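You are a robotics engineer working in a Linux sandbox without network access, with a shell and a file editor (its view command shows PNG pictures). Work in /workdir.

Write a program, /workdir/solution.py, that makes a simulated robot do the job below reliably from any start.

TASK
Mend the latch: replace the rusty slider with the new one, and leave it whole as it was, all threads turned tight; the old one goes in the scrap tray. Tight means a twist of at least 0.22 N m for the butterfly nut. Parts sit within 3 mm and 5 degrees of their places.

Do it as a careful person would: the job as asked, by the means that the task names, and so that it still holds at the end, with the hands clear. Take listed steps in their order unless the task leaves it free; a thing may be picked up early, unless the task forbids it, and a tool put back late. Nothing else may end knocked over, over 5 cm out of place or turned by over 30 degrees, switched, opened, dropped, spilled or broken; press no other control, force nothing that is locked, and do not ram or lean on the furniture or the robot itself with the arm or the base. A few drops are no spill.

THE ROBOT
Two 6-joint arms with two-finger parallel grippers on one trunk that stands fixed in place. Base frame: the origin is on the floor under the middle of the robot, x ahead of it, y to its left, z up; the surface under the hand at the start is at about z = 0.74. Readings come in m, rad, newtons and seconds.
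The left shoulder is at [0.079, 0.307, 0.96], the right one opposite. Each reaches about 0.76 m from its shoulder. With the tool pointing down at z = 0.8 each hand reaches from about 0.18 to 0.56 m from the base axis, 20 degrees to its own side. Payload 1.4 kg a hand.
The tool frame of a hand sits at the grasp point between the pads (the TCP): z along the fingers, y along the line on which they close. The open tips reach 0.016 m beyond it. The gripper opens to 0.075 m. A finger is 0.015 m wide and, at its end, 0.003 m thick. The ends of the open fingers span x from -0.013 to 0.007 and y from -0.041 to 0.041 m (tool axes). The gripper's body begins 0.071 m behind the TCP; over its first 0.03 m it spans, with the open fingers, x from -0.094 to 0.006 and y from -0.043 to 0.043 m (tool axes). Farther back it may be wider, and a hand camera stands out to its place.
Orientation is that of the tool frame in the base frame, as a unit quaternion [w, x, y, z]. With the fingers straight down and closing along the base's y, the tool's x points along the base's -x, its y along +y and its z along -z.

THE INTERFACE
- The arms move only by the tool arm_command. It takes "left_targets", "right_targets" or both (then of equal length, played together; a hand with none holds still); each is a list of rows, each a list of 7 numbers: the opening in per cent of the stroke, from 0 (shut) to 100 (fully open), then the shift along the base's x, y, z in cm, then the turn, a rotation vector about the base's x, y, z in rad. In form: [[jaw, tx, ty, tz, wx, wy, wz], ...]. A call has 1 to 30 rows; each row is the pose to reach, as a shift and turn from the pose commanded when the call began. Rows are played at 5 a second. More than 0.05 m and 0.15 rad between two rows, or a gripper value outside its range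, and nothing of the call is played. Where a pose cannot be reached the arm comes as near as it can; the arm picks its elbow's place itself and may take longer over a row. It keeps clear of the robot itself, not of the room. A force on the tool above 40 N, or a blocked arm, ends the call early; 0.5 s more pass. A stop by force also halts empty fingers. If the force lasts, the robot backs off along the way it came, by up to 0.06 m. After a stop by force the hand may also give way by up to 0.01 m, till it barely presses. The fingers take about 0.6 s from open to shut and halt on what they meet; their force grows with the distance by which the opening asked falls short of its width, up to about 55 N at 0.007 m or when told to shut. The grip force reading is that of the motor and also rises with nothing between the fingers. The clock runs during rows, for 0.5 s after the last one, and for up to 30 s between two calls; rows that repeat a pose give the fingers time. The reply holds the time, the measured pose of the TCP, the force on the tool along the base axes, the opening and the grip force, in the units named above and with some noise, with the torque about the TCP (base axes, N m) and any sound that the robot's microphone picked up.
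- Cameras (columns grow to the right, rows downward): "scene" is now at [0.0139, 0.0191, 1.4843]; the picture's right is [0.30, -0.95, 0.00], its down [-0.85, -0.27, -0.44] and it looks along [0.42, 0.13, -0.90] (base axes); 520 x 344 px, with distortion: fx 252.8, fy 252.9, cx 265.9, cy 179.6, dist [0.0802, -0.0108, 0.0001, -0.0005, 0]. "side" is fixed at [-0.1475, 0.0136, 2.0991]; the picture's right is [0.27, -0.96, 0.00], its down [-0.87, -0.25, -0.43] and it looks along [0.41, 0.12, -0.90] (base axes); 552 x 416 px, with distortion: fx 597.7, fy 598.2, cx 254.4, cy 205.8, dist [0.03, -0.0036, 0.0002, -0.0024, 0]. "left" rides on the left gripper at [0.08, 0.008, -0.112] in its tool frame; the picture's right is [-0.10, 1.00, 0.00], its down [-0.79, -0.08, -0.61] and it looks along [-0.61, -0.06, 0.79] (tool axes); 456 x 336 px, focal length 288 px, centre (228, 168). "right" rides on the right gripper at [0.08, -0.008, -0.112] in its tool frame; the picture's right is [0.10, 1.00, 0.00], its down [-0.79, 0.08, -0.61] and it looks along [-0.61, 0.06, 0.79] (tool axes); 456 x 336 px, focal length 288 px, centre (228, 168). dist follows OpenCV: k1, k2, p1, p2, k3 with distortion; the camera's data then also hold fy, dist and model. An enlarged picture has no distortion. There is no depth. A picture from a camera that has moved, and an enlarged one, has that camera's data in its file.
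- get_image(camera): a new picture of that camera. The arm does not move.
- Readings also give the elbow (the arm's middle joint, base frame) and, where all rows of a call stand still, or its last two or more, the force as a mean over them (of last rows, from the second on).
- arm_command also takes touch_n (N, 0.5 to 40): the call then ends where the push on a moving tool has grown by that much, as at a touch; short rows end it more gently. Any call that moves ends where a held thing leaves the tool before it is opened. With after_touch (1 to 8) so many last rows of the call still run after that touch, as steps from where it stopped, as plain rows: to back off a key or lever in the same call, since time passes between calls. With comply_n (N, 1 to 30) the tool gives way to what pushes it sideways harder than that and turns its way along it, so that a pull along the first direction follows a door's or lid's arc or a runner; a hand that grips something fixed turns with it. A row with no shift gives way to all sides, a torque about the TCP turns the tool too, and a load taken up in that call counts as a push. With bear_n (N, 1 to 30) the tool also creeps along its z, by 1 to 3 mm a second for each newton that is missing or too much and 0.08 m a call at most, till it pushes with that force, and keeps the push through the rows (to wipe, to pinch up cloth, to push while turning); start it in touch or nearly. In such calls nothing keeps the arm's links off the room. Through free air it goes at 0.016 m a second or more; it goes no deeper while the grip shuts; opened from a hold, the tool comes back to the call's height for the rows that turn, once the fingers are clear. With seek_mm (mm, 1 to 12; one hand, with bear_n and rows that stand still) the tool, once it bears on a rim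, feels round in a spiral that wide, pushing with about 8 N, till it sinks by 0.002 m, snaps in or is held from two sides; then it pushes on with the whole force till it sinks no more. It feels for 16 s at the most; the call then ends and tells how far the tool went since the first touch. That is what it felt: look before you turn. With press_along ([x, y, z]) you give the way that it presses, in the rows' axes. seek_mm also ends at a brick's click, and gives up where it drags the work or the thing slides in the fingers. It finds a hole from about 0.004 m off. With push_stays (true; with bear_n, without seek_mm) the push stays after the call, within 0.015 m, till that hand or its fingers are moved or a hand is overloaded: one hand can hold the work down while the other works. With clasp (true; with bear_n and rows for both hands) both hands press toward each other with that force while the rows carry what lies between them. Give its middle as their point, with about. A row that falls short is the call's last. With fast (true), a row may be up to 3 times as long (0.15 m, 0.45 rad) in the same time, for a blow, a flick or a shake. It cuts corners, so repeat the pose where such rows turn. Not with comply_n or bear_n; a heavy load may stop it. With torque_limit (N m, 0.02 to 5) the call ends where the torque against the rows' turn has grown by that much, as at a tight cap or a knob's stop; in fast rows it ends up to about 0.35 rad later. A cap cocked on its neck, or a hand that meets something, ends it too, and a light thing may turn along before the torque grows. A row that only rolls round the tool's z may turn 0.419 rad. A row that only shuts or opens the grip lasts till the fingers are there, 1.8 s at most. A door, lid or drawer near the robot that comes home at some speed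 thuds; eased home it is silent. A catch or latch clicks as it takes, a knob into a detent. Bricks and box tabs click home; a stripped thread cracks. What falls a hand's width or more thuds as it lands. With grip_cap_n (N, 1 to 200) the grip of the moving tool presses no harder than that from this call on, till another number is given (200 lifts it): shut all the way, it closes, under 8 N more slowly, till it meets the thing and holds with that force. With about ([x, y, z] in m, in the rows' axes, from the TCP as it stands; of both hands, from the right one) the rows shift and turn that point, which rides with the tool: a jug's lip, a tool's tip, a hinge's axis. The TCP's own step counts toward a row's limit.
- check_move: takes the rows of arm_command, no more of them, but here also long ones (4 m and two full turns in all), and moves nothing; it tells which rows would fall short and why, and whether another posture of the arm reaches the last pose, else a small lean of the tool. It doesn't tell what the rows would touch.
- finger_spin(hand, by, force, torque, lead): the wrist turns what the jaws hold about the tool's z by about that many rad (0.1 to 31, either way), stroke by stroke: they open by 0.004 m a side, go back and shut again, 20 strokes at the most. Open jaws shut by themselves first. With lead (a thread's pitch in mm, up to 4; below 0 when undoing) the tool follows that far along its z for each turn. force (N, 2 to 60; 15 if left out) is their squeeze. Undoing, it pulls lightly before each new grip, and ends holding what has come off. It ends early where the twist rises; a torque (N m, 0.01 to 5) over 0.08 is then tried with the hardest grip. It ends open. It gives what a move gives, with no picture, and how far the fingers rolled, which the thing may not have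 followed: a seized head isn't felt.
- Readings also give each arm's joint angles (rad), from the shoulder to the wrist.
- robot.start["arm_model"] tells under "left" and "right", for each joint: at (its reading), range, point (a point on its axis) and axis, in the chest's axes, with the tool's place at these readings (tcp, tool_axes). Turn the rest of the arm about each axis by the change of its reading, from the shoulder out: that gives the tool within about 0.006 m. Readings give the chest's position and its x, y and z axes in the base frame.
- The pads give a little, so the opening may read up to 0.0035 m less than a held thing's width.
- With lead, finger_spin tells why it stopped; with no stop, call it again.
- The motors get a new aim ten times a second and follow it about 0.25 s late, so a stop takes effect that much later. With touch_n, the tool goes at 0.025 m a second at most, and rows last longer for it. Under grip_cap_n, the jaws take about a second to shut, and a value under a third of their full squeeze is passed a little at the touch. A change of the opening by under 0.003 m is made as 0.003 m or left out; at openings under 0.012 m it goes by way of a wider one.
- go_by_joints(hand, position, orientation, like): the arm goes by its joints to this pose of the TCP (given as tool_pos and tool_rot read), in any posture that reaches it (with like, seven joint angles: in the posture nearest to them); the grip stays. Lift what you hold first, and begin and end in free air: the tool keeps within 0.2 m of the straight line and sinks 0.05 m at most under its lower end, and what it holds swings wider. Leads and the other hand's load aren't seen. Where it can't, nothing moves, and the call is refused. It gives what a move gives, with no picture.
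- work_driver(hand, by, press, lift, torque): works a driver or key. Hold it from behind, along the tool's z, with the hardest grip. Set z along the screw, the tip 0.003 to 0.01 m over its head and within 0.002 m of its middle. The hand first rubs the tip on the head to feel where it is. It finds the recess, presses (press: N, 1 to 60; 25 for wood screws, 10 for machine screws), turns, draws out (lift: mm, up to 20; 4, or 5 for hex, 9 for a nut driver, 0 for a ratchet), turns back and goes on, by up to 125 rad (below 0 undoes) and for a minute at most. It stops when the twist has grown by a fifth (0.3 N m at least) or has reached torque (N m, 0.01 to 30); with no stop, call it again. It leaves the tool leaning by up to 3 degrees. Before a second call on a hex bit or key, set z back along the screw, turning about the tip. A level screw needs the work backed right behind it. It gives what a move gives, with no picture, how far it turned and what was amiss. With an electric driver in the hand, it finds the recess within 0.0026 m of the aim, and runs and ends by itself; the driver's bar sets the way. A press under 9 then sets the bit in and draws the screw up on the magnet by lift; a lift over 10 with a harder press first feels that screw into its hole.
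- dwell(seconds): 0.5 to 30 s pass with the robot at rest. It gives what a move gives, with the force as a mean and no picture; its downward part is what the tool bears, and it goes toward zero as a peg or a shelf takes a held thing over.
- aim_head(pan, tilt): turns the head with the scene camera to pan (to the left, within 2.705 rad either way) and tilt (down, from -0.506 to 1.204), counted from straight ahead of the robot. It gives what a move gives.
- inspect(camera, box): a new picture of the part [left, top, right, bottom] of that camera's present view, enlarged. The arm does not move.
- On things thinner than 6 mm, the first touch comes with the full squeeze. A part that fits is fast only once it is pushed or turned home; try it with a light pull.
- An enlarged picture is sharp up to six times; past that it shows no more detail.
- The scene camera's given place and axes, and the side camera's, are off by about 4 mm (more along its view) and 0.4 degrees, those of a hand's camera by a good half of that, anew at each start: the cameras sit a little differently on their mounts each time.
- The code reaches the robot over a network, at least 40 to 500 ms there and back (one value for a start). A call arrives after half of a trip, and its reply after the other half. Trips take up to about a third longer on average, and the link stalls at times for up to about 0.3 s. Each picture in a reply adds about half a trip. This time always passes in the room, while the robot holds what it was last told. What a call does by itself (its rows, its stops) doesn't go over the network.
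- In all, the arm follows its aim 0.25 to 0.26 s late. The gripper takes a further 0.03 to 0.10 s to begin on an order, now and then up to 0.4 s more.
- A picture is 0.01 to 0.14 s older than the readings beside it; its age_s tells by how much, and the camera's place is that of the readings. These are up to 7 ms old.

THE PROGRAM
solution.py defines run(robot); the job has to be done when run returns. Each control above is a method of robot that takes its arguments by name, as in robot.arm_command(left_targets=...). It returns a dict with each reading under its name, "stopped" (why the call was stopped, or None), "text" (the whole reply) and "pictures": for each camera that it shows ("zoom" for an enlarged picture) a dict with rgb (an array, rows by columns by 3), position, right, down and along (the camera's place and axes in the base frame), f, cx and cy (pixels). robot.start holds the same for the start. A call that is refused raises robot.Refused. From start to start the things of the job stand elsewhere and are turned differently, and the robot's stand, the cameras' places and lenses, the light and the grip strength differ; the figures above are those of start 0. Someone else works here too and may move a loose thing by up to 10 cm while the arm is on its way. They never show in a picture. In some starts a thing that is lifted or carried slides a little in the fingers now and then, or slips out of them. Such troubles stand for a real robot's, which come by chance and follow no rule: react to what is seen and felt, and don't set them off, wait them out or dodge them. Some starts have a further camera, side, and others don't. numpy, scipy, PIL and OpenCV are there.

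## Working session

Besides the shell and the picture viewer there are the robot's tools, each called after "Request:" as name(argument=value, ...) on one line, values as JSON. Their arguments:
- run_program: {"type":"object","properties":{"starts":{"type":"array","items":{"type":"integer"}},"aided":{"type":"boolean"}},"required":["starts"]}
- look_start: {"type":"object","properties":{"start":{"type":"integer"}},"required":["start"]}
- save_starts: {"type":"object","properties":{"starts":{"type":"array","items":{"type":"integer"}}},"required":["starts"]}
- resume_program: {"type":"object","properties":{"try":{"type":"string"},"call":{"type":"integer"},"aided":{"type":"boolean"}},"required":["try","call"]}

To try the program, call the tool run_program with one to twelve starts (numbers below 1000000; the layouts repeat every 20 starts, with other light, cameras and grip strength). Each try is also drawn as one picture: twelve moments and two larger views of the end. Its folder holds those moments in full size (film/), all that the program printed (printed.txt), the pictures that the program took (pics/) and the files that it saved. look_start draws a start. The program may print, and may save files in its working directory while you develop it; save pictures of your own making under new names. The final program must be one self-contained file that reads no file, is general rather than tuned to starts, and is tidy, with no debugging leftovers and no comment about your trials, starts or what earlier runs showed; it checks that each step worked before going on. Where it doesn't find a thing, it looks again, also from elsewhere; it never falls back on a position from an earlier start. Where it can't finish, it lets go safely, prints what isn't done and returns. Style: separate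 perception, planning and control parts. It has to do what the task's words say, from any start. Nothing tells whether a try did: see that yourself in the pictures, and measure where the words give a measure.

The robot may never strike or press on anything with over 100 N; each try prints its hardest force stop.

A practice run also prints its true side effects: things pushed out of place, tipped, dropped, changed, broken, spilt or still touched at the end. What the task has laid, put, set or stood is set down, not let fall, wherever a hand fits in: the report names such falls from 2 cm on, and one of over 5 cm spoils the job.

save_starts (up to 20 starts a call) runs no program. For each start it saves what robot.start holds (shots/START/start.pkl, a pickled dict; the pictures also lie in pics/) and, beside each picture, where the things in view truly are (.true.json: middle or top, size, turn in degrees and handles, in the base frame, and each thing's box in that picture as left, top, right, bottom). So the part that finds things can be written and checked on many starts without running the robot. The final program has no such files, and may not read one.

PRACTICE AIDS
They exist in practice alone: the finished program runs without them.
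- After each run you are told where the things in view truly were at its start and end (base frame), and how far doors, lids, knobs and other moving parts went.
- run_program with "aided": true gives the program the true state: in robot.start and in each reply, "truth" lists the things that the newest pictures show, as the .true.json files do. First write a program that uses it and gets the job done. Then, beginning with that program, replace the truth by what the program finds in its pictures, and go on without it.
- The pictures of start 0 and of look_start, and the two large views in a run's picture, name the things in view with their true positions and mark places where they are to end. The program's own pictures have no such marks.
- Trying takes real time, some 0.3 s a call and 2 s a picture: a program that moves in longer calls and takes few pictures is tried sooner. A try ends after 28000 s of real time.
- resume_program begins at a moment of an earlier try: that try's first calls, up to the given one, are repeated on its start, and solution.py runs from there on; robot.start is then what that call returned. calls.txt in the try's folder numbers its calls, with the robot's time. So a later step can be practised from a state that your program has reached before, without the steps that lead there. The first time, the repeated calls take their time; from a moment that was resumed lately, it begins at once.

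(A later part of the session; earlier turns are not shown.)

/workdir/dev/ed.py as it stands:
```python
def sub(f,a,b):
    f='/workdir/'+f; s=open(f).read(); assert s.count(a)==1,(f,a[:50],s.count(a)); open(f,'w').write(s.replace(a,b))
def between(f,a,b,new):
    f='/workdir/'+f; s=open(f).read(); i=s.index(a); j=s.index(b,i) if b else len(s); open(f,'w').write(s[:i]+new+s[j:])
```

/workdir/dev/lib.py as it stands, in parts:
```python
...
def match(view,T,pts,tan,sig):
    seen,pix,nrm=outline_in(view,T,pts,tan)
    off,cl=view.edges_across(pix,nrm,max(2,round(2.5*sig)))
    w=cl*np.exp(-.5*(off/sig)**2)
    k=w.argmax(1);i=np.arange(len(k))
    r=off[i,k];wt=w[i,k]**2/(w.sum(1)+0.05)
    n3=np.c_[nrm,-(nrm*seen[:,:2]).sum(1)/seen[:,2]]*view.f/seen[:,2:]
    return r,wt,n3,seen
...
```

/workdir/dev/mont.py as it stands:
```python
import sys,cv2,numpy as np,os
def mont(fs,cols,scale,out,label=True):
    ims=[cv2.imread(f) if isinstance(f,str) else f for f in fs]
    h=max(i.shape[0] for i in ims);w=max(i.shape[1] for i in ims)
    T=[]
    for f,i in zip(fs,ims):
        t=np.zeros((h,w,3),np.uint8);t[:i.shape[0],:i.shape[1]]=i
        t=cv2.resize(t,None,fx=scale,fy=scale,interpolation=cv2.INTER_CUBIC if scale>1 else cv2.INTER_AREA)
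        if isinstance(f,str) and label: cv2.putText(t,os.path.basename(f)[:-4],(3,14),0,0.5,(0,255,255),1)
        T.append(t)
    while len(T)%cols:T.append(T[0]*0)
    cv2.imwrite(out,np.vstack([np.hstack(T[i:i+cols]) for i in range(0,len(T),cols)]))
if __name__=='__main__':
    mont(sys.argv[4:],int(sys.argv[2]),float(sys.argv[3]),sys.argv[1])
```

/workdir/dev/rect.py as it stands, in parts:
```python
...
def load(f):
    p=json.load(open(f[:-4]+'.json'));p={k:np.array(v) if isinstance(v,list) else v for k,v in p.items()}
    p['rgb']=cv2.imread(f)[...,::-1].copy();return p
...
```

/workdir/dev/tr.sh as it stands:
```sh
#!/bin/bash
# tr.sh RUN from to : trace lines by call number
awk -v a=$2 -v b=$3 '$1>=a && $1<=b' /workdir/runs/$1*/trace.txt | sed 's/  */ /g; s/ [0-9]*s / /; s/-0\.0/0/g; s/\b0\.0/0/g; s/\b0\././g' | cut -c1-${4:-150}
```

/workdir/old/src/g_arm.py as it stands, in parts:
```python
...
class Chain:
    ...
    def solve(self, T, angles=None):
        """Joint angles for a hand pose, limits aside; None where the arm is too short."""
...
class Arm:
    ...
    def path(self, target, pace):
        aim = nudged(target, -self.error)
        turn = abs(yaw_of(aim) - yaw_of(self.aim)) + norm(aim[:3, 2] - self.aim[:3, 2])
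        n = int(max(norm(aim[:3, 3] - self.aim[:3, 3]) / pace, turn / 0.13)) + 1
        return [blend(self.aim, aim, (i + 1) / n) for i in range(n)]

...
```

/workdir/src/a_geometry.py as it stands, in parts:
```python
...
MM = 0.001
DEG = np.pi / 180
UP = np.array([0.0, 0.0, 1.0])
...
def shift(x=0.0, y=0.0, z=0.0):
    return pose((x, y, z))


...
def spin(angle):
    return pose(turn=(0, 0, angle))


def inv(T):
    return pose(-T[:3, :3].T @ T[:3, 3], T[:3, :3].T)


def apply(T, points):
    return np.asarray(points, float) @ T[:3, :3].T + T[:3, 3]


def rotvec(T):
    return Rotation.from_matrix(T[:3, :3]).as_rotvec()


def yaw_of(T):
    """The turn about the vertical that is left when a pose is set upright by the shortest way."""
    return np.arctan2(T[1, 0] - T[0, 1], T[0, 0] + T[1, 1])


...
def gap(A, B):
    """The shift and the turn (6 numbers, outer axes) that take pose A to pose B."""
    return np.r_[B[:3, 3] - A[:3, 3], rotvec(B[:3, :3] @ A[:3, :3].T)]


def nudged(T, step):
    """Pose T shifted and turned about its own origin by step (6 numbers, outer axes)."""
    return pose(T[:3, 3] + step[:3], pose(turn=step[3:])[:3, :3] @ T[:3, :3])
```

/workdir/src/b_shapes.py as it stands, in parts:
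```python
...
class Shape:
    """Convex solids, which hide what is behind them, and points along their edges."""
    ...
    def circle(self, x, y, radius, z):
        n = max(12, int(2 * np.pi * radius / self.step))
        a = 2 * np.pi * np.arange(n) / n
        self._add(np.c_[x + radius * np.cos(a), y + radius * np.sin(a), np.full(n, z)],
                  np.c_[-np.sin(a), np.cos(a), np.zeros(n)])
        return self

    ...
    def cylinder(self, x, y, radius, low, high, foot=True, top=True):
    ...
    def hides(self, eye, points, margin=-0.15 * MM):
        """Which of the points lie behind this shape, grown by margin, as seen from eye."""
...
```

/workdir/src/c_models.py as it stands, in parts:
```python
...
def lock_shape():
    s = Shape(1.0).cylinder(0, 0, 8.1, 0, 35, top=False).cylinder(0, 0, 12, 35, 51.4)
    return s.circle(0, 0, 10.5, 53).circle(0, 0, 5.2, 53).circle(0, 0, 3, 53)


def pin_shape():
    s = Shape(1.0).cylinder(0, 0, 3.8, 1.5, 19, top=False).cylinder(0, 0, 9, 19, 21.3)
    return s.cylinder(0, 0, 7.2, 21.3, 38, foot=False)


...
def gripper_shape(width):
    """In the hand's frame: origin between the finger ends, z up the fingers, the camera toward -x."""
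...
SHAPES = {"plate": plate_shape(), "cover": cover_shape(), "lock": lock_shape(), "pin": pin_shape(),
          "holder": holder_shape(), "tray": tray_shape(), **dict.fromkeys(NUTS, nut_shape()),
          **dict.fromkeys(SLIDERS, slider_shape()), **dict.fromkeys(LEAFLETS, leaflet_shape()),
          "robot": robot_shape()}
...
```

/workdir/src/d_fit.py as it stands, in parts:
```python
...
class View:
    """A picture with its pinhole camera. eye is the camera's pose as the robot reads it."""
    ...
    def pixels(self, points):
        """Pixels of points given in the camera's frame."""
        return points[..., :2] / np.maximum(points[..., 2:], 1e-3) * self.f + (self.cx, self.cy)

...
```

```bash
cd /workdir/dev; cat > pegs.py <<'E'
from lib import *
D={'lock':[],'pin':[]}
for d in sorted(glob.glob('/workdir/runs/02[1235]_start*/log.pkl')):
    L=pickle.load(open(d,'rb')); last={}
    for e in L:
        for f in e.get('fits',[])[:1]:
            n=f['parts'][0][0]
            if f['who']=='in_fingers' and n in D:
                first= n not in last or np.abs(last[n]-f['guess']).max()>1e-9
                last[n]=e['fits'][-1]['pose']
                D[n].append(dict(run=d.split('/')[-2],n=e['n'],pic=e['pic'],fit=f,first=first,side=e['kw']['camera']))
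pickle.dump(D,open('/tmp/pegs.pkl','wb')); print({k:(len(v),sum(x['first'] for x in v)) for k,v in D.items()})
E
python3 pegs.py; cat > /tmp/a.py <<'E'
import sys; sys.path.insert(0,'/workdir/dev')
from lib import *
D=pickle.load(open('/tmp/pegs.pkl','rb'))
def crop(x,n,s=3):
    v=View(x['pic']); px=v.pixels(apply(inv(x['fit']['eye'])@x['fit']['pose'],SHAPES[n].points)); c=(px.min(0)+px.max(0))/2
    im=cv2.getRectSubPix(v.rgb[...,::-1].copy(),(150,280),tuple(c)); im=(255*(im/255.)**.7).astype('u1'); print(x['run'],x['n'],v.f)
    return cv2.resize(im,None,fx=s,fy=s,interpolation=cv2.INTER_CUBIC)
ims=[crop([x for x in D['lock'] if x['run']==r and x['first']][k],'lock') for r,k in (('025_start63',0),('025_start64',1),('025_start69',1),('025_start72',1))]
ims+=[crop([x for x in D['pin'] if x['run']==r and x['first']][k],'pin') for r,k in (('025_start63',0),('025_start64',1),('025_start69',1),('025_start65',0))]
mont(ims,4,1,'/workdir/v/a.png')
E
python3 /tmp/a.py
```

```text
{'lock': (116, np.int64(29)), 'pin': (66, np.int64(31))}
025_start63 33 692.2
025_start64 226 677.9
025_start69 209 850.0
025_start72 235 939.4
025_start63 64 1195.6
025_start64 145 1163.8
025_start69 139 1069.2
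025_start65 69 1086.9
```

View /workdir/v/a.png

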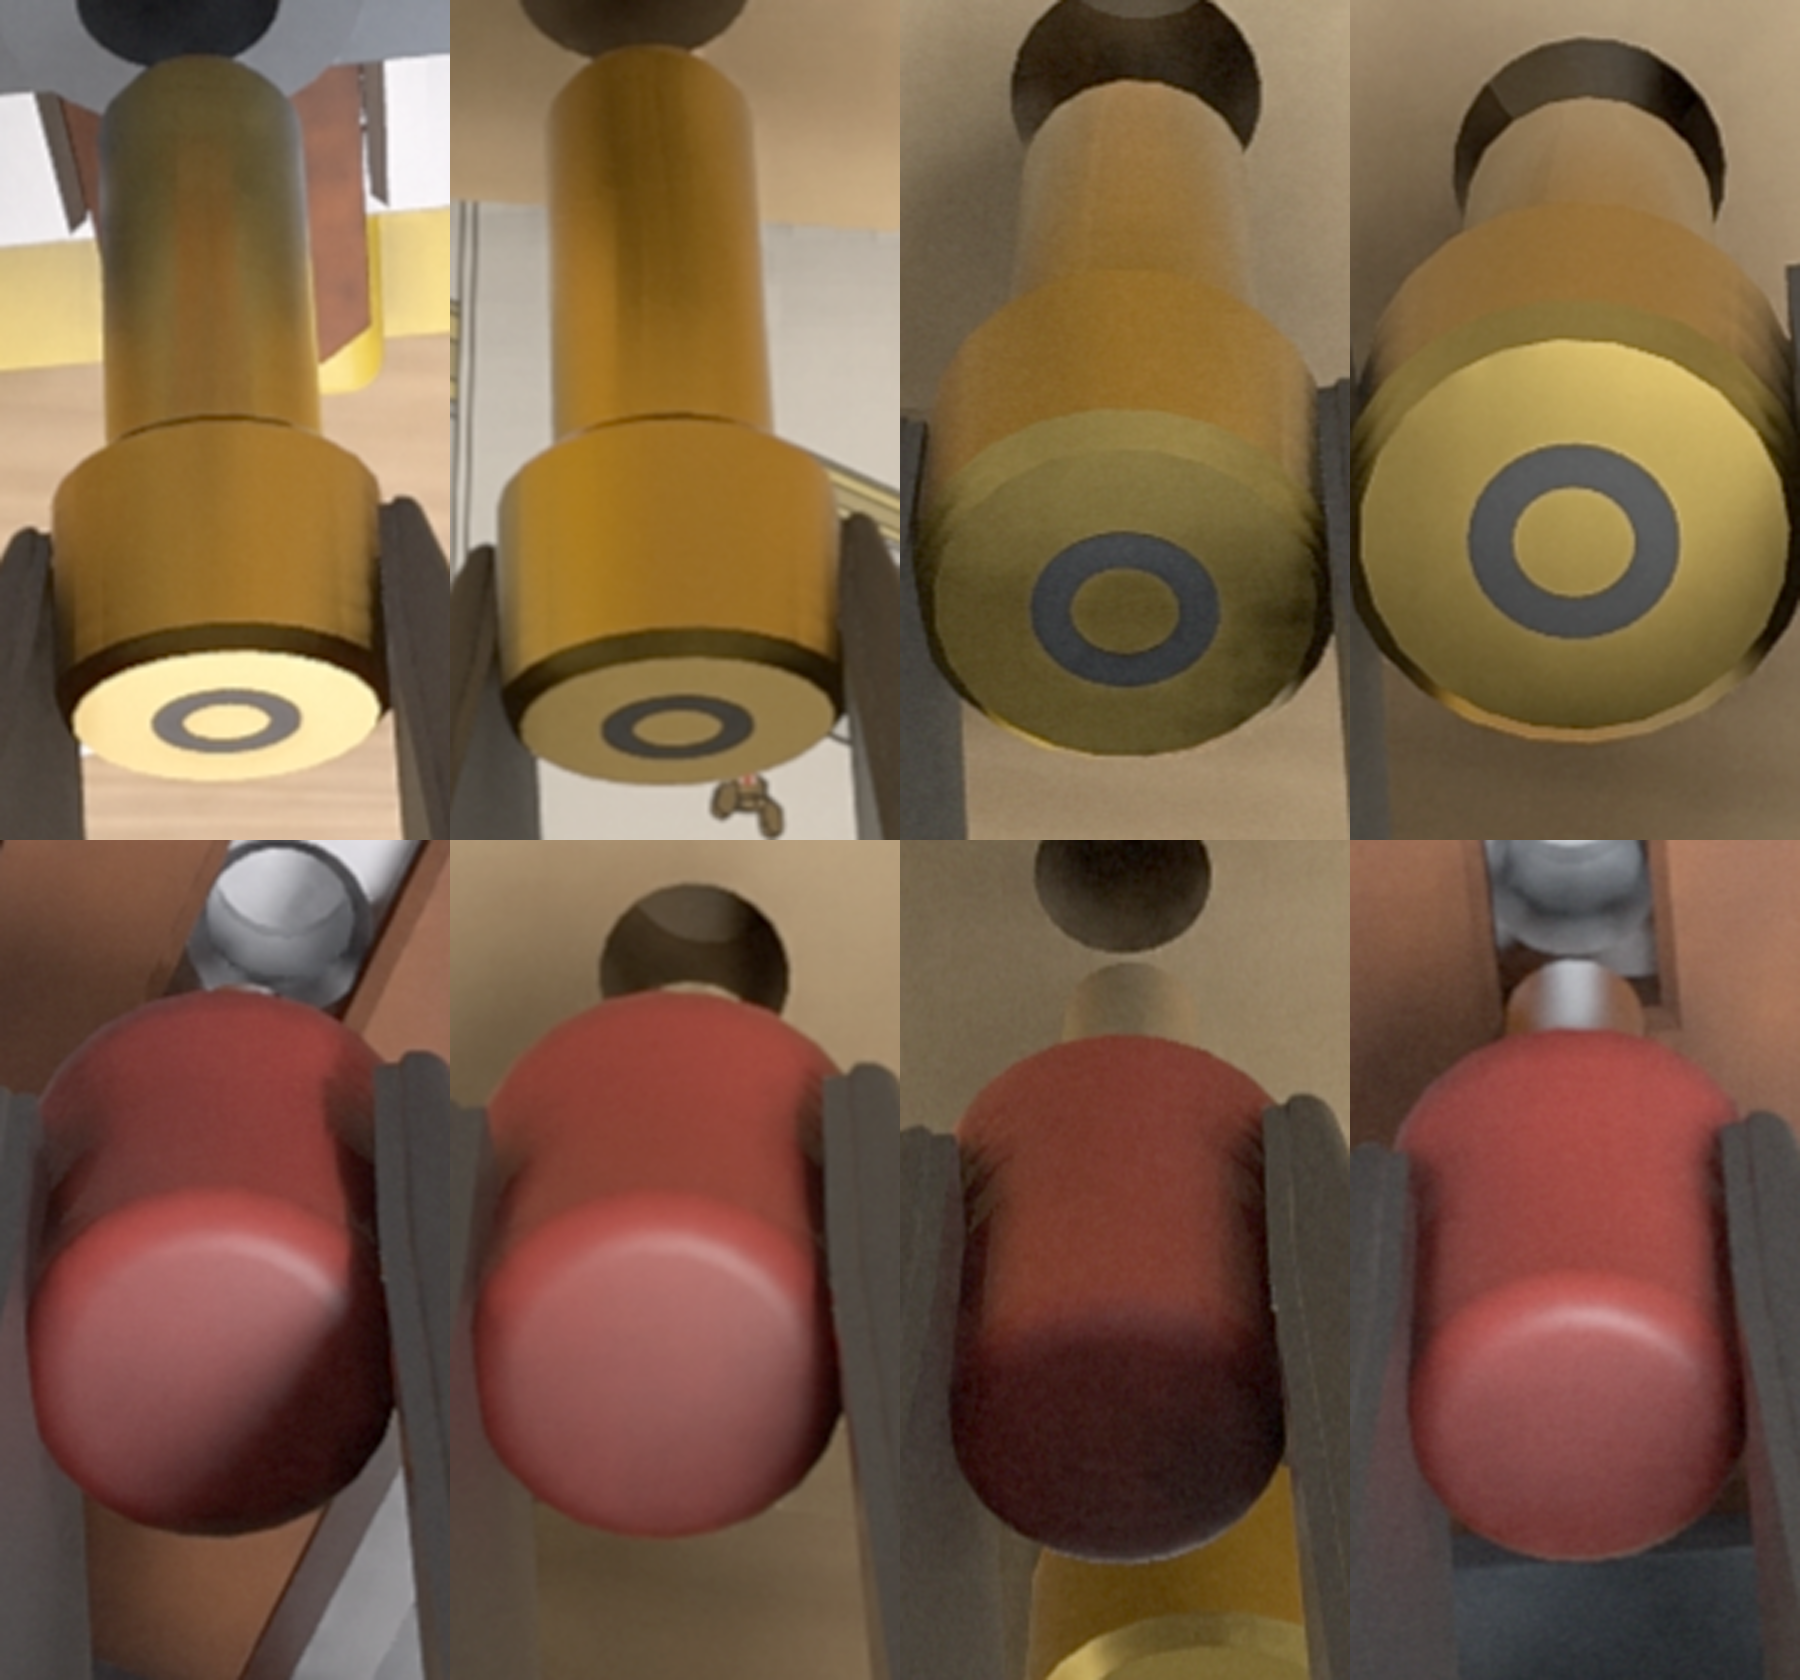

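```bash
cd /workdir/dev; cat > ba3.py <<'E'
from lib import *
np.set_printoptions(precision=2)
D=pickle.load(open('/tmp/pegs.pkl','rb'))
name=sys.argv[1]
if name=='lock':
    P=dict(r0=8.1,z0=0.,rb=8.1,rh=12.,z1=36.,z2=51.4,rt=10.7,r1=5.2,r2=3.,zr=53.,zt=53.)
    circles=[('rb','z0'),('rh','z1'),('rh','z2'),('rt','zt'),('r1','zr'),('r2','zr')]; barrels=[('rb','z0','z1'),('rh','z1','z2')]; fixed=['zt','r0']+sys.argv[2:]
    solids=lambda P:[(P['rb'],P['z0'],P['z1']),(P['rh'],P['z1'],P['z2']),(P['rt'],P['z2'],P['zt'])]
else:
    P=dict(rb=3.8,z0=1.5,rf=9.,z1=19.,rh=7.2,rt=7.2,zt=38.,z2=21.3,z3=36.)
    circles=[('rb','z0'),('rf','z1'),('rt','zt')]; barrels=[('rb','z0','z1'),('rh','z2','z3')]; fixed=['z2','z3']+sys.argv[2:]
    solids=lambda P:[(P['rb'],P['z0'],P['z1']),(P['rf'],P['z1'],P['z2']),(P['rh'],P['z2'],P['zt'])]
K=list(P); X=[x for x in D[name] if x['first']]
for x in X: x['v']=View(x['pic']); x['T']=x['fit']['pose'].copy(); x['g']=gripper_shape(x['fit']['width'][x['side']])
for it,sig in enumerate([4,4,3,3,2,2,1.5,1.5,1.2,1.2,1,1,1]):
    n=len(K); H=np.zeros((n+6*len(X),)*2); b=np.zeros(len(H)); S=Shape(); ws=[]
    for r,a,c in solids(P): S.cylinder(0,0,r,a,c)
    for i,x in enumerate(X):
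        v,T=x['v'],x['T']; C=inv(x['fit']['eye']); eye=inv(C@T)[:3,3]; pts=[];tan=[];dp=[]
        def add(rk,zk,a,z):
            d=np.zeros((n,3)); d[K.index(rk)]=np.cos(a),np.sin(a),0
            if zk: d[K.index(zk)]=UP
            pts.append((P[rk]*np.cos(a),P[rk]*np.sin(a),z)); tan.append((-np.sin(a),np.cos(a),0) if zk else UP); dp.append(d)
        for rk,zk in circles:
            for a in np.arange(0,2*np.pi,.7/P[rk]):
                if name=='pin' and zk=='zt' and np.cos(a-np.arctan2(eye[1],eye[0]))>0: continue
                add(rk,zk,a,P[zk])
        for rk,a,c in barrels:
            for s in(-1,1):
                for z in np.arange(P[a]+.5,P[c],.7): add(rk,None,np.arctan2(eye[1],eye[0])+s*np.arccos(P[rk]*MM/np.hypot(*eye[:2])),z)
        pts=np.array(pts)*MM;tan=np.array(tan);dp=np.array(dp)
        k=~S.hides(eye,pts)&~x['g'].hides(x['fit']['eye'][:3,3],apply(T,pts),.7*MM); pts,tan,dp=pts[k],tan[k],dp[k]
        r,w,n3,_=match(v,C@T,pts,tan,sig); ws.append(w.mean()); nh=n3@C[:3,:3]; piv=UP*6*MM
        J=np.c_[np.einsum('ikj,ij->ik',dp,nh@T[:3,:3])*MM,nh,np.cross(apply(T,pts)-piv,nh)]
        ix=np.r_[:n,n+6*i:n+6*i+6]; H[np.ix_(ix,ix)]+=J.T@(J*w[:,None])/4; b[ix]+=J.T@(w*r)/4
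        G=x['fit']['guess']; x['st']=st=gap(shift(*piv),T@inv(G)@shift(*piv)); pr=np.array([1*MM,.7*MM,1*MM,1*DEG,.8*DEG,1*DEG])**-2.
        H[ix[n:],ix[n:]]+=pr; b[ix[n:]]-=pr*st
    for j,k in enumerate(K): H[j,j]+=1e9 if k in fixed else 1
    d=np.linalg.solve(H,b); sd=np.sqrt(np.diag(np.linalg.inv(H)))
    for j,k in enumerate(K): P[k]+=d[j]
    for i,x in enumerate(X): x['T']=nudged(shift(*piv),d[n+6*i:n+6*i+6])@shift(*-piv)@x['T']
print('w %.2f'%np.mean(ws),{k:'%.2f+-%.2f'%(P[k],s) for k,s in zip(K,sd)})
lean=np.array([round(rotvec(spin(-yaw_of(inv(x['fit']['guess'])))@inv(x['fit']['guess']))[1]/DEG/10)*10 for x in X]); st=np.array([x['st'] for x in X])/([MM]*3+[DEG]*3)
for l in np.unique(lean): print(l,(lean==l).sum(),st[lean==l].mean(0),st[lean==l].std(0))
E
python3 ba3.py lock; python3 ba3.py lock rh; python3 ba3.py pin;  python3 ba3.py pin rf
```

```text
w 0.71 {'r0': '8.10+-0.00', 'z0': '2.19+-0.12', 'rb': '8.00+-0.02', 'rh': '12.06+-0.02', 'z1': '36.46+-0.05', 'z2': '51.56+-0.02', 'rt': '10.54+-0.02', 'r1': '5.26+-0.01', 'r2': '2.97+-0.02', 'zr': '53.16+-0.02', 'zt': '53.00+-0.00'}
-30 9 [ 0.38  0.07  0.23 -0.03 -0.12  0.02] [0.56 0.27 0.61 0.18 0.4  0.11]
-20 2 [ 0.87 -0.06 -0.1  -0.12 -0.07  0.05] [0.17 0.15 0.2  0.14 0.09 0.05]
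0 16 [-0.06 -0.08  0.14 -0.01  0.18 -0.  ] [0.72 0.34 0.46 0.34 0.34 0.02]
10 2 [ 1.12 -0.05  0.4   0.34  0.2   0.06] [0.07 0.02 0.25 0.19 0.63 0.03]
w 0.71 {'r0': '8.10+-0.00', 'z0': '2.25+-0.12', 'rb': '7.99+-0.02', 'rh': '12.00+-0.00', 'z1': '36.45+-0.05', 'z2': '51.55+-0.02', 'rt': '10.51+-0.01', 'r1': '5.24+-0.01', 'r2': '2.96+-0.02', 'zr': '53.16+-0.02', 'zt': '53.00+-0.00'}
-30 9 [ 0.25  0.09  0.4  -0.04 -0.16  0.02] [0.56 0.27 0.61 0.18 0.4  0.11]
-20 2 [ 0.71 -0.05  0.12 -0.12 -0.13  0.05] [0.17 0.15 0.21 0.14 0.1  0.05]
0 16 [-0.28 -0.06  0.46 -0.02  0.12 -0.  ] [0.72 0.34 0.46 0.34 0.34 0.02]
10 2 [ 0.86 -0.03  0.78  0.34  0.14  0.06] [0.07 0.02 0.25 0.19 0.63 0.03]
w 0.72 {'rb': '3.52+-0.03', 'z0': '1.83+-0.37', 'rf': '9.03+-0.06', 'z1': '19.22+-0.33', 'rh': '7.51+-1.00', 'rt': '7.20+-0.07', 'zt': '38.26+-0.30', 'z2': '21.30+-0.00', 'z3': '36.00+-0.00'}
0 22 [ 0.23  0.01  0.11  0.1  -0.01 -0.  ] [0.88 0.25 0.55 0.23 0.28 0.  ]
10 9 [-0.84  0.04 -0.41  0.1   0.01  0.01] [0.68 0.27 0.42 0.14 0.27 0.02]
w 0.72 {'rb': '3.52+-0.03', 'z0': '1.88+-0.35', 'rf': '9.00+-0.00', 'z1': '19.20+-0.33', 'rh': '7.46+-1.00', 'rt': '7.20+-0.07', 'zt': '38.28+-0.29', 'z2': '21.30+-0.00', 'z3': '36.00+-0.00'}
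0 22 [ 0.22  0.01  0.1   0.1  -0.01 -0.  ] [0.88 0.25 0.55 0.23 0.28 0.  ]
10 9 [-0.87  0.05 -0.4   0.1   0.01  0.01] [0.68 0.27 0.42 0.14 0.26 0.02]
```

```bash
cd /workdir/dev; python3 - <<'E'
from ed import *
sub('src/c_models.py','''    s = Shape(1.0).cylinder(0, 0, 8.1, 0, 35, top=False).cylinder(0, 0, 12, 35, 51.4)
    return s.circle(0, 0, 10.5, 53).circle(0, 0, 5.2, 53).circle(0, 0, 3, 53)''','''    s = Shape(1.0).cylinder(0, 0, 8, 2.2, 35, top=False).cylinder(0, 0, 12.05, 36.5, 51.55)
    return s.circle(0, 0, 10.55, 53).circle(0, 0, 5.25, 53.15).circle(0, 0, 3, 53.15)''')
sub('src/c_models.py','''cylinder(0, 0, 3.8, 1.5, 19, top=False).cylinder(0, 0, 9, 19, 21.3)
    return s.cylinder(0, 0, 7.2, 21.3, 38, foot=False)''','''cylinder(0, 0, 3.5, 1.85, 19, top=False).cylinder(0, 0, 9, 19.2, 21.3, top=False)
    return s.cylinder(0, 0, 7.2, 21.3, 38.3, foot=False)''')
E
cd ..
for s in 67 71 73; do n=$(grep -m1 "MOVE rusty" runs/025_start$s/trace.txt | cut -d' ' -f1); dev/tr.sh 025_start$s $n $((n+22)) 150; echo; done
```

```text
70 fit locate holder q0.57 w0.48 n361 [0 -.9 .3][-.2 .1 .1]
70 fit measure pin q0.60 w0.59 n63 [-.1 .2 -.6][0 0 0]
70 MOVED []
70 MOVE rusty slider left w6/90/-40 tray [-5 0 4] 180
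71 travel left [380 343 825] off [.8 .9 -.4][-.1 .3 -.4] trim [1.0 0 .7][0 -.2 -.1]
72 fit locate plate q0.54 w0.51 n905 [5.1 -2.1 -3.3][.1 .1 .3]
73 settle z56 off [-.2 .6 -.1][-.1 0 .1] F [-1 -0 1] w26.2 
74 fit locate plate q0.57 w0.54 n919 [-1.2 .3 -.1][0 -.8 -.3]
74 fit measure rusty slider q0.62 w0.57 n243 [0 .1 .1][0 0 0]
75 grasp z37 off [-.6 -.1 .5][-.1 -.1 .2] F [-0 -0 -2] w26.2 
77 slide z24 off [18.3 -4.1 13.8][-1.3 -4.2 -.3] F [0 -1 0] w6.6 
78 slide z25 off [16.7 -5.4 12.9][-1.6 -3.7 -.4] F [0 -2 3] w6.6 
79 slide z26 off [14.7 -18.8 11.3][-3.9 -3.6 -1.7] F [-1 -7 4] w7.0 
80 TROUBLE the rusty slider does not slide
80 SURVEY
80 FREE_HANDS
84 !! arm_command ['stopped in row 14 (left hand): the held thing left the tool; the commanded pose is now the measured one']
84 TROUBLE the left arm stopped: stopped in row 14 (left hand): the held thing left the tool; the commanded pose is now the measured one
84 SURVEY
84 FREE_HANDS
89 travel left [98 517 990] off [3.0 -1.1 0][0 -.7 -1.0] trim [1.1 -.2 .7][0 -.2 -.1]

79 fit locate holder q0.63 w0.58 n435 [-1.6 -1.1 .5][.1 0 .8]
79 fit measure pin q0.69 w0.61 n61 [.1 .1 -.5][0 0 0]
79 MOVED []
79 MOVE rusty slider left w6/90/-30 tray [-5 0 4] 180
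81 travel left [367 430 823] off [-1.6 .2 -1.9][-.2 .8 .5] trim [-.1 -.2 .1][0 0 0]
82 fit locate plate q0.65 w0.63 n1024 [9.6 1.1 -1.6][-.7 -1.3 -.7]
83 settle z56 off [-1.1 -.8 -.7][.2 .1 0] F [-2 -0 -0] w25.9 
84 fit locate plate q0.61 w0.57 n989 [-.3 .7 -.6][-.1 .1 0]
84 fit measure rusty slider q0.75 w0.74 n253 [.1 0 0][0 0 0]
85 grasp z35 off [.1 .5 .4][0 0 0] F [-1 -0 0] w25.9 
87 slide z26 off [10.1 -4.7 9.0][-1.4 -2.3 -.2] F [-0 -2 2] w6.7 
88 slide z26 off [8.6 -6.4 8.8][-1.8 -2.0 -.1] F [-1 -2 4] w6.7 
89 slide z27 off [7.2 -14.0 8.1][-2.8 -1.4 -.5] F [-1 -4 4] w6.7 
90 slide z27 off [4.1 -44.9 7.0][-8.6 -.6 -2.0] F [-1 -10 7] w8.1 
91 TROUBLE the rusty slider does not slide
91 SURVEY
91 FREE_HANDS
95 !! arm_command ['stopped in row 16 (left hand): the held thing left the tool; the commanded pose is now the measured one']
95 TROUBLE the left arm stopped: stopped in row 16 (left hand): the held thing left the tool; the commanded pose is now the measured one
95 SURVEY
95 FREE_HANDS
100 travel left [98 517 990] off [2.8 -.1 -3.4][-.6 -.5 -.5] trim [.3 .1 .3][0 0 0]

84 fit locate holder q0.63 w0.55 n468 [0 -.9 .4][-.1 .1 .3]
84 fit measure pin q0.62 w0.54 n40 [.3 .2 -.7][0 .1 0]
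84 MOVED []
84 MOVE rusty slider left w6/90/-40 tray [5 0 4] 0
85 travel left [368 422 825] off [1.8 -.8 0][-.6 .2 -.7] trim [1.2 .4 .8][.1 -.2 -.1]
86 fit locate plate q0.57 w0.52 n942 [5.2 1.2 -1.0][-1.3 -.2 1.2]
87 settle z56 off [.6 .3 .9][0 -.3 -.1] F [1 0 -0] w26.2 
88 fit locate plate q0.63 w0.60 n926 [-.1 .8 -.1][-.1 -.1 -.1]
88 fit measure rusty slider q0.64 w0.59 n242 [0 .1 .1][0 .1 0]
89 grasp z37 off [-.6 .3 -.3][-.2 .1 -.1] F [0 0 -0] w26.2 
91 slide z26 off [12.0 -3.5 10.5][-1.3 -2.9 -.6] F [0 -0 3] w6.7 
92 slide z26 off [10.9 -5.4 10.4][-1.7 -2.9 -.7] F [-0 -1 2] w6.7 
93 slide z27 off [8.8 -17.8 8.8][-3.8 -2.3 -1.4] F [-2 -6 4] w6.7 
94 slide z28 off [4.7 -49.3 7.6][-10.0 -1.2 -3.2] F [-2 -11 9] w8.9 
95 TROUBLE the rusty slider does not slide
95 SURVEY
95 FREE_HANDS
98 !! arm_command ['stopped in row 11 (left hand): the held thing left the tool; the commanded pose is now the measured one']
98 TROUBLE the left arm stopped: stopped in row 11 (left hand): the held thing left the tool; the commanded pose is now the measured one
98 SURVEY
98 FREE_HANDS
103 travel left [98 517 990] off [4.2 -1.2 .1][.1 -.8 -.7] trim [1.0 .2 .5][.1 -.1 -.1]
```

```bash
cd /workdir; for f in runs/02[01235]_start*/trace.txt; do echo -n "${f:5:12} "; awk '/MOVE rusty/{if(!s){printf "%s ",$6; s=1}} s==1&&/ slide z/{match($0,/off .* F/); x=substr($0,RSTART+4,RLENGTH-6); printf "%s %s |",x,$NF; c++; if(c==4) exit}' $f | sed 's/\.[0-9] /& /g; s/  */ /g'; echo; done; grep -n "def slide" -A14 old/src_021/s_hand.py | head -40
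```

```text
020_start31/ left [-0.1 -1.9 -0.1][-0.0 0.3 -0.2] w6.8 |[-0.3 -3.0 0.5][-0.3 0.5 -0.5] w6.8 |[-0.6 -3.2 0.6][-0.1 0.4 -0.3] w6.8 |[-1.4 -2.3 -0.1][-0.2 0.4 -0.1] w6.8 |
021_start40/ left [0.1 0.0 -0.2][0.2 -0.0 0.4] w6.7 |[-0.3 -0.0 -0.3][0.2 -0.1 0.3] w6.7 |[0.3 -0.0 -0.0][0.3 -0.1 0.1] w6.7 |[1.1 -0.2 0.0][0.5 -0.2 0.0] w6.7 |
021_start42/ left [1.1 -1.7 -0.2][-0.1 -0.0 -0.1] w6.6 |[0.6 -0.8 -0.7][0.3 0.1 0.1] w6.6 |[0.3 -1.5 -0.6][0.2 0.1 0.1] w6.6 |[0.0 0.4 -0.6][0.4 0.1 0.2] w6.6 |
021_start46/ left [0.1 -0.0 -0.1][0.1 0.2 -0.1] w6.7 |[0.1 -0.4 -0.5][0.1 0.1 -0.4] w6.7 |[0.2 -1.0 0.4][0.3 0.2 -0.3] w6.7 |[0.3 -3.5 0.7][0.3 0.2 -0.6] w6.7 |
021_start48/ left [1.3 1.3 -0.2][0.3 -0.1 -0.1] w6.6 |[0.6 0.5 -0.7][0.4 0.1 0.0] w6.6 |[0.6 1.3 -0.6][0.6 -0.1 0.1] w6.6 |[0.9 2.2 -0.5][0.9 -0.1 0.1] w6.6 |
021_start50/ left [0.1 -0.1 0.3][0.2 0.1 0.1] w6.7 |[-0.1 0.5 0.4][0.3 -0.2 0.2] w6.7 |[0.8 -0.0 0.8][0.3 0.1 0.1] w6.7 |[-0.3 -1.0 0.1][0.1 0.3 0.3] w6.7 |
021_start54/ left [0.7 -0.5 -0.2][0.1 -0.0 0.2] w6.6 |[-0.4 0.7 -0.1][0.3 -0.1 0.3] w6.6 |[1.1 -0.7 -0.3][0.4 -0.0 -0.1] w6.6 |[1.1 1.0 -0.3][0.7 -0.2 0.2] w6.6 |
025_start61/ left [6.2 -5.7 6.5][-1.6 -1.2 0.0] w6.7 |[5.5 -5.6 6.7][-1.6 -1.2 0.1] w6.7 |[4.9 -8.1 6.4][-2.2 -0.9 -0.1] w6.7 |[3.5 -8.9 6.6][-2.5 -1.0 0.0] w6.7 |
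025_start63/ left [5.6 -7.1 7.2][-2.0 -1.3 0.0] w6.7 |[4.7 -6.2 7.0][-1.9 -1.2 0.1] w6.7 |[4.8 -8.8 7.0][-2.2 -1.3 -0.0] w6.7 |[4.0 -9.8 7.0][-2.5 -1.3 0.2] w6.7 |
025_start64/ left [10.8 -6.5 12.1][-1.8 -2.3 -0.2] w6.6 |[9.2 -8.7 12.1][-2.2 -2.0 -0.2] w6.6 |[6.8 -10.6 11.7][-2.6 -1.5 -0.3] w6.6 |[5.1 -10.9 10.4][-3.1 -1.1 0.2] w6.6 |
025_start65/ left [-1.6 -6.7 4.2][-1.9 0.3 -0.1] w6.7 |[-2.2 -7.0 4.6][-1.8 0.2 -0.0] w6.7 |[-3.2 -9.8 4.7][-2.5 0.5 -0.1] w6.7 |[-4.9 -11.0 5.3][-2.8 0.9 0.2] w6.7 |
025_start67/ left [18.3 -4.1 13.8][-1.3 -4.2 -0.3] w6.6 |[16.7 -5.4 12.9][-1.6 -3.7 -0.4] w6.6 |[14.7 -18.8 11.3][-3.9 -3.6 -1.7] w7.0 |
025_start69/ left [-0.9 -8.3 9.3][-2.4 0.0 0.2] w6.8 |[-1.3 -7.8 9.0][-2.4 0.2 0.1] w6.8 |[-0.9 -8.7 8.9][-2.8 0.0 0.1] w6.8 |[-2.0 -9.4 8.8][-3.0 0.1 0.0] w6.8 |
025_start71/ left [10.1 -4.7 9.0][-1.4 -2.3 -0.2] w6.7 |[8.6 -6.4 8.8][-1.8 -2.0 -0.1] w6.7 |[7.2 -14.0 8.1][-2.8 -1.4 -0.5] w6.7 |[4.1 -44.9 7.0][-8.6 -0.6 -2.0] w8.1 |
025_start72/ left [1.2 -7.8 6.0][-2.0 -0.2 -0.2] w6.7 |[0.1 -6.8 6.2][-1.8 -0.2 -0.1] w6.7 |[-0.6 -9.4 6.0][-2.3 -0.2 -0.2] w6.7 |[-0.9 -9.6 6.4][-2.6 -0.1 -0.2] w6.7 |
025_start73/ left [12.0 -3.5 10.5][-1.3 -2.9 -0.6] w6.7 |[10.9 -5.4 10.4][-1.7 -2.9 -0.7] w6.7 |[8.8 -17.8 8.8][-3.8 -2.3 -1.4] w6.7 |[4.7 -49.3 7.6][-10.0 -1.2 -3.2] w8.9 |
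025_start75/ 
025_start76/ left [0.9 -6.5 5.6][-2.1 -0.3 0.0] w6.8 |[0.6 -7.9 5.3][-2.2 -0.1 0.0] w6.8 |[-0.6 -8.4 5.2][-2.5 -0.1 0.0] w6.8 |[-1.7 -10.8 4.4][-3.1 -0.0 0.0] w6.8 |
025_start77/ left [5.1 -7.7 8.3][-2.2 -1.0 0.2] w6.7 |[4.5 -8.5 7.7][-2.3 -1.0 0.2] w6.7 |[3.9 -8.9 7.3][-2.6 -0.9 0.2] w6.7 |[3.5 -10.2 7.1][-2.9 -1.0 0.2] w6.7 |
240:    def slide(self, seat, end):
241-        """Slide the held slider between its rails till it lies end from its seat."""
242-        arm, here = self.arm, self.load_from(seat)[0]
243-        for stop in np.linspace(here, end, int(abs(end - here) / (32 * MM)) + 2)[1:]:
244-            self.bear((4.5, (max(0, -stop - 50 * MM) * 0.8, 0, 0)))
245-            arm.glide(self.carrying(seat @ shift(stop)), pace=4 * MM)
246-            self.feel_load()
247-            if abs(self.load_from(seat)[0] - stop) > 14 * MM:
248-                arm.move(arm.pose, 5 * MM)
249-                return False
250-        return True
251-
252:    def slide_to(self, seat, end, within):
253-        """Slide to the very point, against the friction that leaves the soft arm behind."""
254-        aim = end
255-        for _ in range(6):
256-            if not self.slide(seat, aim):
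257-                break
258-            miss = end - self.load_from(seat)[0]
259-            if abs(miss) < within:
260-                return
261-            aim += 0.8 * miss
262-        raise Trouble(f"the {self.load} does not slide")
263-
264-    def draw_slider(self, seat):
265-        self.slide_to(seat, -SLIDE, 4 * MM)
266-        self.lift()
```

```bash
cd /workdir; ls runs/025_start71/ runs/025_start71/film; sed -n 84,96p runs/025_start71/calls.txt | cut -c1-200
```

```text
runs/025_start71/:
calls.txt
film
film.png
fix.pkl
log.pkl
pics
printed.txt
solution.py
trace.txt

runs/025_start71/film:
00_0s.png
01_36s.png
02_70s.png
03_114s.png
04_177s.png
05_254s.png
06_315s.png
07_387s.png
08_452s.png
09_493s.png
10_541s.png
11_556s.png
84 223.7 s get_image
85 229.6 s arm_command
86 231.0 s arm_command
87 236.7 s arm_command
88 242.2 s arm_command
89 247.8 s arm_command
90 253.6 s arm_command
91 256.4 s arm_command
92 257.3 s arm_command
93 259.6 s arm_command
94 260.6 s arm_command
95 264.4 s arm_command
96 265.3 s arm_command
```

```bash
cd /workdir; grep -m1 -H "MOVE rusty" runs/02[15]_start*/trace.txt | cut -c6-100; python3 - <<E
import cv2
a=cv2.imread('runs/025_start71/film/05_254s.png'); print(a.shape)
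E
grep -n "def bear" -B2 -A12 old/src_021/s_hand.py; grep -n "def command_for" -A16 old/src_021/r_arm.py; grep -n "def take" -A12 old/src_021/s_hand.py; grep -n "def grips_for" -A8 old/src_021/o_plan.py
```

```text
021_start40/trace.txt:123 373s MOVE rusty slider left w6/90/0 None [320 570 740] 50
021_start42/trace.txt:98 221s MOVE rusty slider left w6/90/0 None [260 -30 740] 100
021_start46/trace.txt:85 234s MOVE rusty slider left w6/90/-10 None [340 -60 740] -90
021_start48/trace.txt:78 199s MOVE rusty slider left w6/90/0 None [340 -30 740] -90
021_start50/trace.txt:73 179s MOVE rusty slider left w6/90/0 None [280 675 740] 50
021_start54/trace.txt:115 275s MOVE rusty slider left w6/90/10 tray [-5 1 4] 172
025_start61/trace.txt:89 226s MOVE rusty slider left w6/90/-10 None [300 555 740] -120
025_start63/trace.txt:78 210s MOVE rusty slider left w6/90/0 None [360 600 740] 50
025_start64/trace.txt:78 210s MOVE rusty slider left w6/90/-30 tray [5 1 4] 8
025_start65/trace.txt:82 221s MOVE rusty slider left w6/90/0 None [260 600 740] -110
025_start67/trace.txt:70 195s MOVE rusty slider left w6/90/-40 tray [-5 0 4] 180
025_start69/trace.txt:71 185s MOVE rusty slider left w6/90/10 tray [5 -1 4] -8
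025_start71/trace.txt:79 210s MOVE rusty slider left w6/90/-30 tray [-5 0 4] 180
025_start72/trace.txt:78 209s MOVE rusty slider left w6/90/0 None [300 585 740] 60
025_start73/trace.txt:84 198s MOVE rusty slider left w6/90/-40 tray [5 0 4] 0
025_start76/trace.txt:72 199s MOVE rusty slider left w6/90/0 None [320 570 740] 50
025_start77/trace.txt:73 180s MOVE rusty slider left w6/90/0 None [400 375 740] 180
(400, 640, 3)
86-        return (inv(T) @ self.arm.pose @ self.hold)[:3, 3]
87-
88:    def bear(self, *pushes):
89-        """From the next move on, bear the load's weight and press down with each (force, point of the load)."""
90-        weight = [(-SLIDER_WEIGHT, SLIDER_MIDDLE)] if self.load in SLIDERS else []
91-        self.arm.efforts = [(-force * UP, apply(self.hold, point)) for force, point in [*weight, *pushes]]
92-
93-    # ---- taking and leaving
94-
95-    def grasp(self, name, grip):
96-        """Shut the fingers on a thing."""
97-        arm, scene = self.arm, self.scene
98-        root = scene.root(name)
99-        arm.jaw, self.grip = grip.opening, grip
100-        self.travel(shift(z=HOVER) @ scene.pose(name) @ grip.pose)
47:    def command_for(self, target):
48-        """The command under which the hand rests at a true pose while it exerts its efforts."""
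49-        aim = target
50-        for _ in range(3):
51-            aim = nudged(target, -self.fault_effects(aim) @ self.faults)
52-        wrench = sum((np.r_[force, np.cross(target[:3, :3] @ point, force)] for force, point in self.efforts), np.zeros(6))
53-        jacobian = self.chain.jacobian(aim)
54-        return nudged(aim, self.trim + jacobian @ (jacobian.T @ wrench / self.STIFFNESS))
55-
56-    def play(self, commands):
57-        self.sounds = ""
58-        for first in range(0, len(commands), 25):
59-            rows, chunk = [], commands[first:first + 25]
60-            for command in chunk:
61-                step = gap(self.command @ inv(TOOL_TO_HAND), command @ inv(TOOL_TO_HAND))
62-                rows.append(np.r_[np.clip(100 * self.jaw / self.STROKE, 0, 100), 100 * step[:3], step[3:]].tolist())
63-            try:
119:    def take(self, name, grip):
120-        self.grasp(name, grip)
121-        self.load, self.hold = name, inv(self.arm.pose) @ self.scene.pose(name)
122-        self.scene.take(name)
123-
124-    def let_go(self, opening=None):
125-        """Ease off, open the fingers and lift them clear."""
126-        arm = self.arm
127-        self.load, arm.efforts = None, []
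128-        arm.move(arm.pose, 5 * MM)
129-        arm.set_jaw(opening or self.grip.opening)
130-        self.rise()
131-
12:def grips_for(name):
13-    def family(middle, depth, turns, width, opening, leans=(0, -10, 10, -20, 20, -30, 30, -40), cost=0.0):
14-        return [Grip(shift(*np.array(middle) * MM) @ spin(turn * DEG) @ pitch(lean * DEG) @ shift(z=-depth * MM),
15-                     width * MM, opening * MM, cost + (lean / 35) ** 2) for turn in turns for lean in leans]
16-    if name in SLIDERS:
17-        return family((-102, 0, 20), 10, (90, -90), 6, 26) + family((-7, 0, 7), 6.2, (0, 180), 30, 48, (0, -15, 15, -30), 2.0)
18-    if name in NUTS:
19-        return family((0, 0, 17), 7, (90, -90), 38, 55, (0, -10, 10, -20, 20))
20-    return {"lock": family((0, 0, 46), 7.5, range(0, 360, 15), 24, 40), "pin": family((0, 0, 31), 7.5, range(0, 360, 15), 15, 32),
```

View /workdir/runs/025_start71/film/05_254s.png

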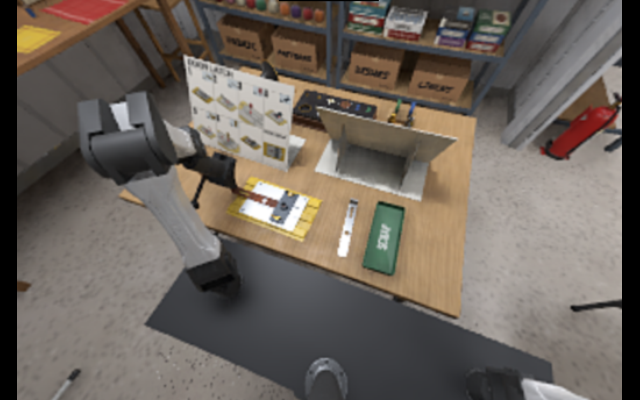

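```bash
cd /workdir; dev/tr.sh 025_start75 23 45 150; echo; dev/tr.sh 025_start77 73 175 130 | grep -v "examine\|settle\|fit locate"
```

```text
23 examine new slider .67 [441 -41 740] [-0 -0 -173]
23 MOVE lock left w24/-15/0 holder [26 0 5] -60
25 travel left [383 135 836] off [-3.5 3.2 4.7][-.3 .2 .7] trim [0 0 0][0 0 0]
26 fit locate plate q0.65 w0.60 n1230 [-2.3 -5.8 -1.9][1.6 .5 -2.0]
27 settle z65 off [-.5 .5 -1.0][.1 .2 -.2] F [-1 0 -1] w40.0 
28 fit locate plate q0.65 w0.60 n1180 [.3 1.2 .1][-.1 0 .2]
29 grasp z48 off [-.1 .1 .1][.1 0 0] F [-1 0 1] w40.0 
32 !! arm_command ['heard: pop']
32 draw_peg z61 off [-.3 .4 .2][.2 0 -.2] F [0 0 -1] w22.9 heard: pop
33 !! arm_command ['stopped in row 8 (left hand): the held thing left the tool; the commanded pose is now the measured one']
33 TROUBLE the left arm stopped: stopped in row 8 (left hand): the held thing left the tool; the commanded pose is now the measured one
33 SURVEY
33 FREE_HANDS
39 travel left [98 517 990] off [1.1 .9 -4.5][-.4 .2 -.5] trim [.2 -.2 .3][0 -.1 .1]

73 fit measure pin q0.62 w0.55 n64 [.1 0 0][0 0 0]
73 MOVED []
73 MOVE rusty slider left w6/90/0 None [400 375 740] 180
74 travel left [403 249 819] off [-2.0 1.1 -3.2][-.1 1.1 .6] trim [.4 -.2 .9][0 -.1 0]
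77 fit measure rusty slider q0.68 w0.64 n243 [-.1 -.1 0][0 0 0]
78 grasp z31 off [-.3 -.7 .2][-.1 -.1 -.1] F [-0 -2 0] w25.9 
80 slide z23 off [5.1 -7.7 8.3][-2.2 -1.0 .2] F [1 0 0] w6.7 
81 slide z23 off [4.5 -8.5 7.7][-2.3 -1.0 .2] F [-0 -0 -0] w6.7 
82 slide z23 off [3.9 -8.9 7.3][-2.6 -.9 .2] F [0 -1 1] w6.7 
83 slide z24 off [3.5 -10.2 7.1][-2.9 -1.0 .2] F [-1 -1 -0] w6.7 
85 travel left [502 375 801] off [.7 2.9 5.5][.4 -1.0 .7] trim [.5 -.3 1.1][-.1 -.1 0]
86 fit in_fingers rusty slider q0.66 w0.51 n316 [.5 .3 -.6][.3 -.8 -.1]
88 set_down z8 off [.5 .5 5.8][.3 -.3 .1] F [-1 -0 -1] w6.7 
91 MOVED []
91 MOVE rusty slider left w6/-90/-30 tray [5 0 4] 0
93 travel left [503 381 805] off [1.4 -.1 5.4][-.3 -.9 -.1] trim [.8 0 1.6][.1 -.1 0]
97 grasp z17 off [-.7 -.3 1.2][0 .1 0] F [-2 0 -0] w25.7 
99 !! arm_command ['stopped in row 9 (left hand): the held thing left the tool; the commanded pose is now the measured one']
99 TROUBLE the left arm stopped: stopped in row 9 (left hand): the held thing left the tool; the commanded pose is now the measure
99 SURVEY
99 FREE_HANDS
104 travel left [98 517 990] off [1.2 -.2 -.9][.7 .4 .2] trim [.6 -.1 1.1][0 -.1 0]
118 MOVE rusty slider left w6/-90/-30 tray [5 0 4] 0
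119 travel left [502 379 805] off [3.0 -.2 6.4][-.5 -1.0 -.3] trim [.6 -.1 1.1][0 -.1 0]
123 grasp z17 off [0 1.0 -.8][.1 0 0] F [-4 -0 1] w25.9 
127 !! arm_command ['stopped in row 8 (left hand): the held thing left the tool; the commanded pose is now the measured one']
127 TROUBLE the left arm stopped: stopped in row 8 (left hand): the held thing left the tool; the commanded pose is now the measur
127 SURVEY
127 FREE_HANDS
133 travel left [98 517 990] off [0 1.3 -3.8][-.6 .4 .2] trim [.8 .1 .8][0 -.1 0]
```

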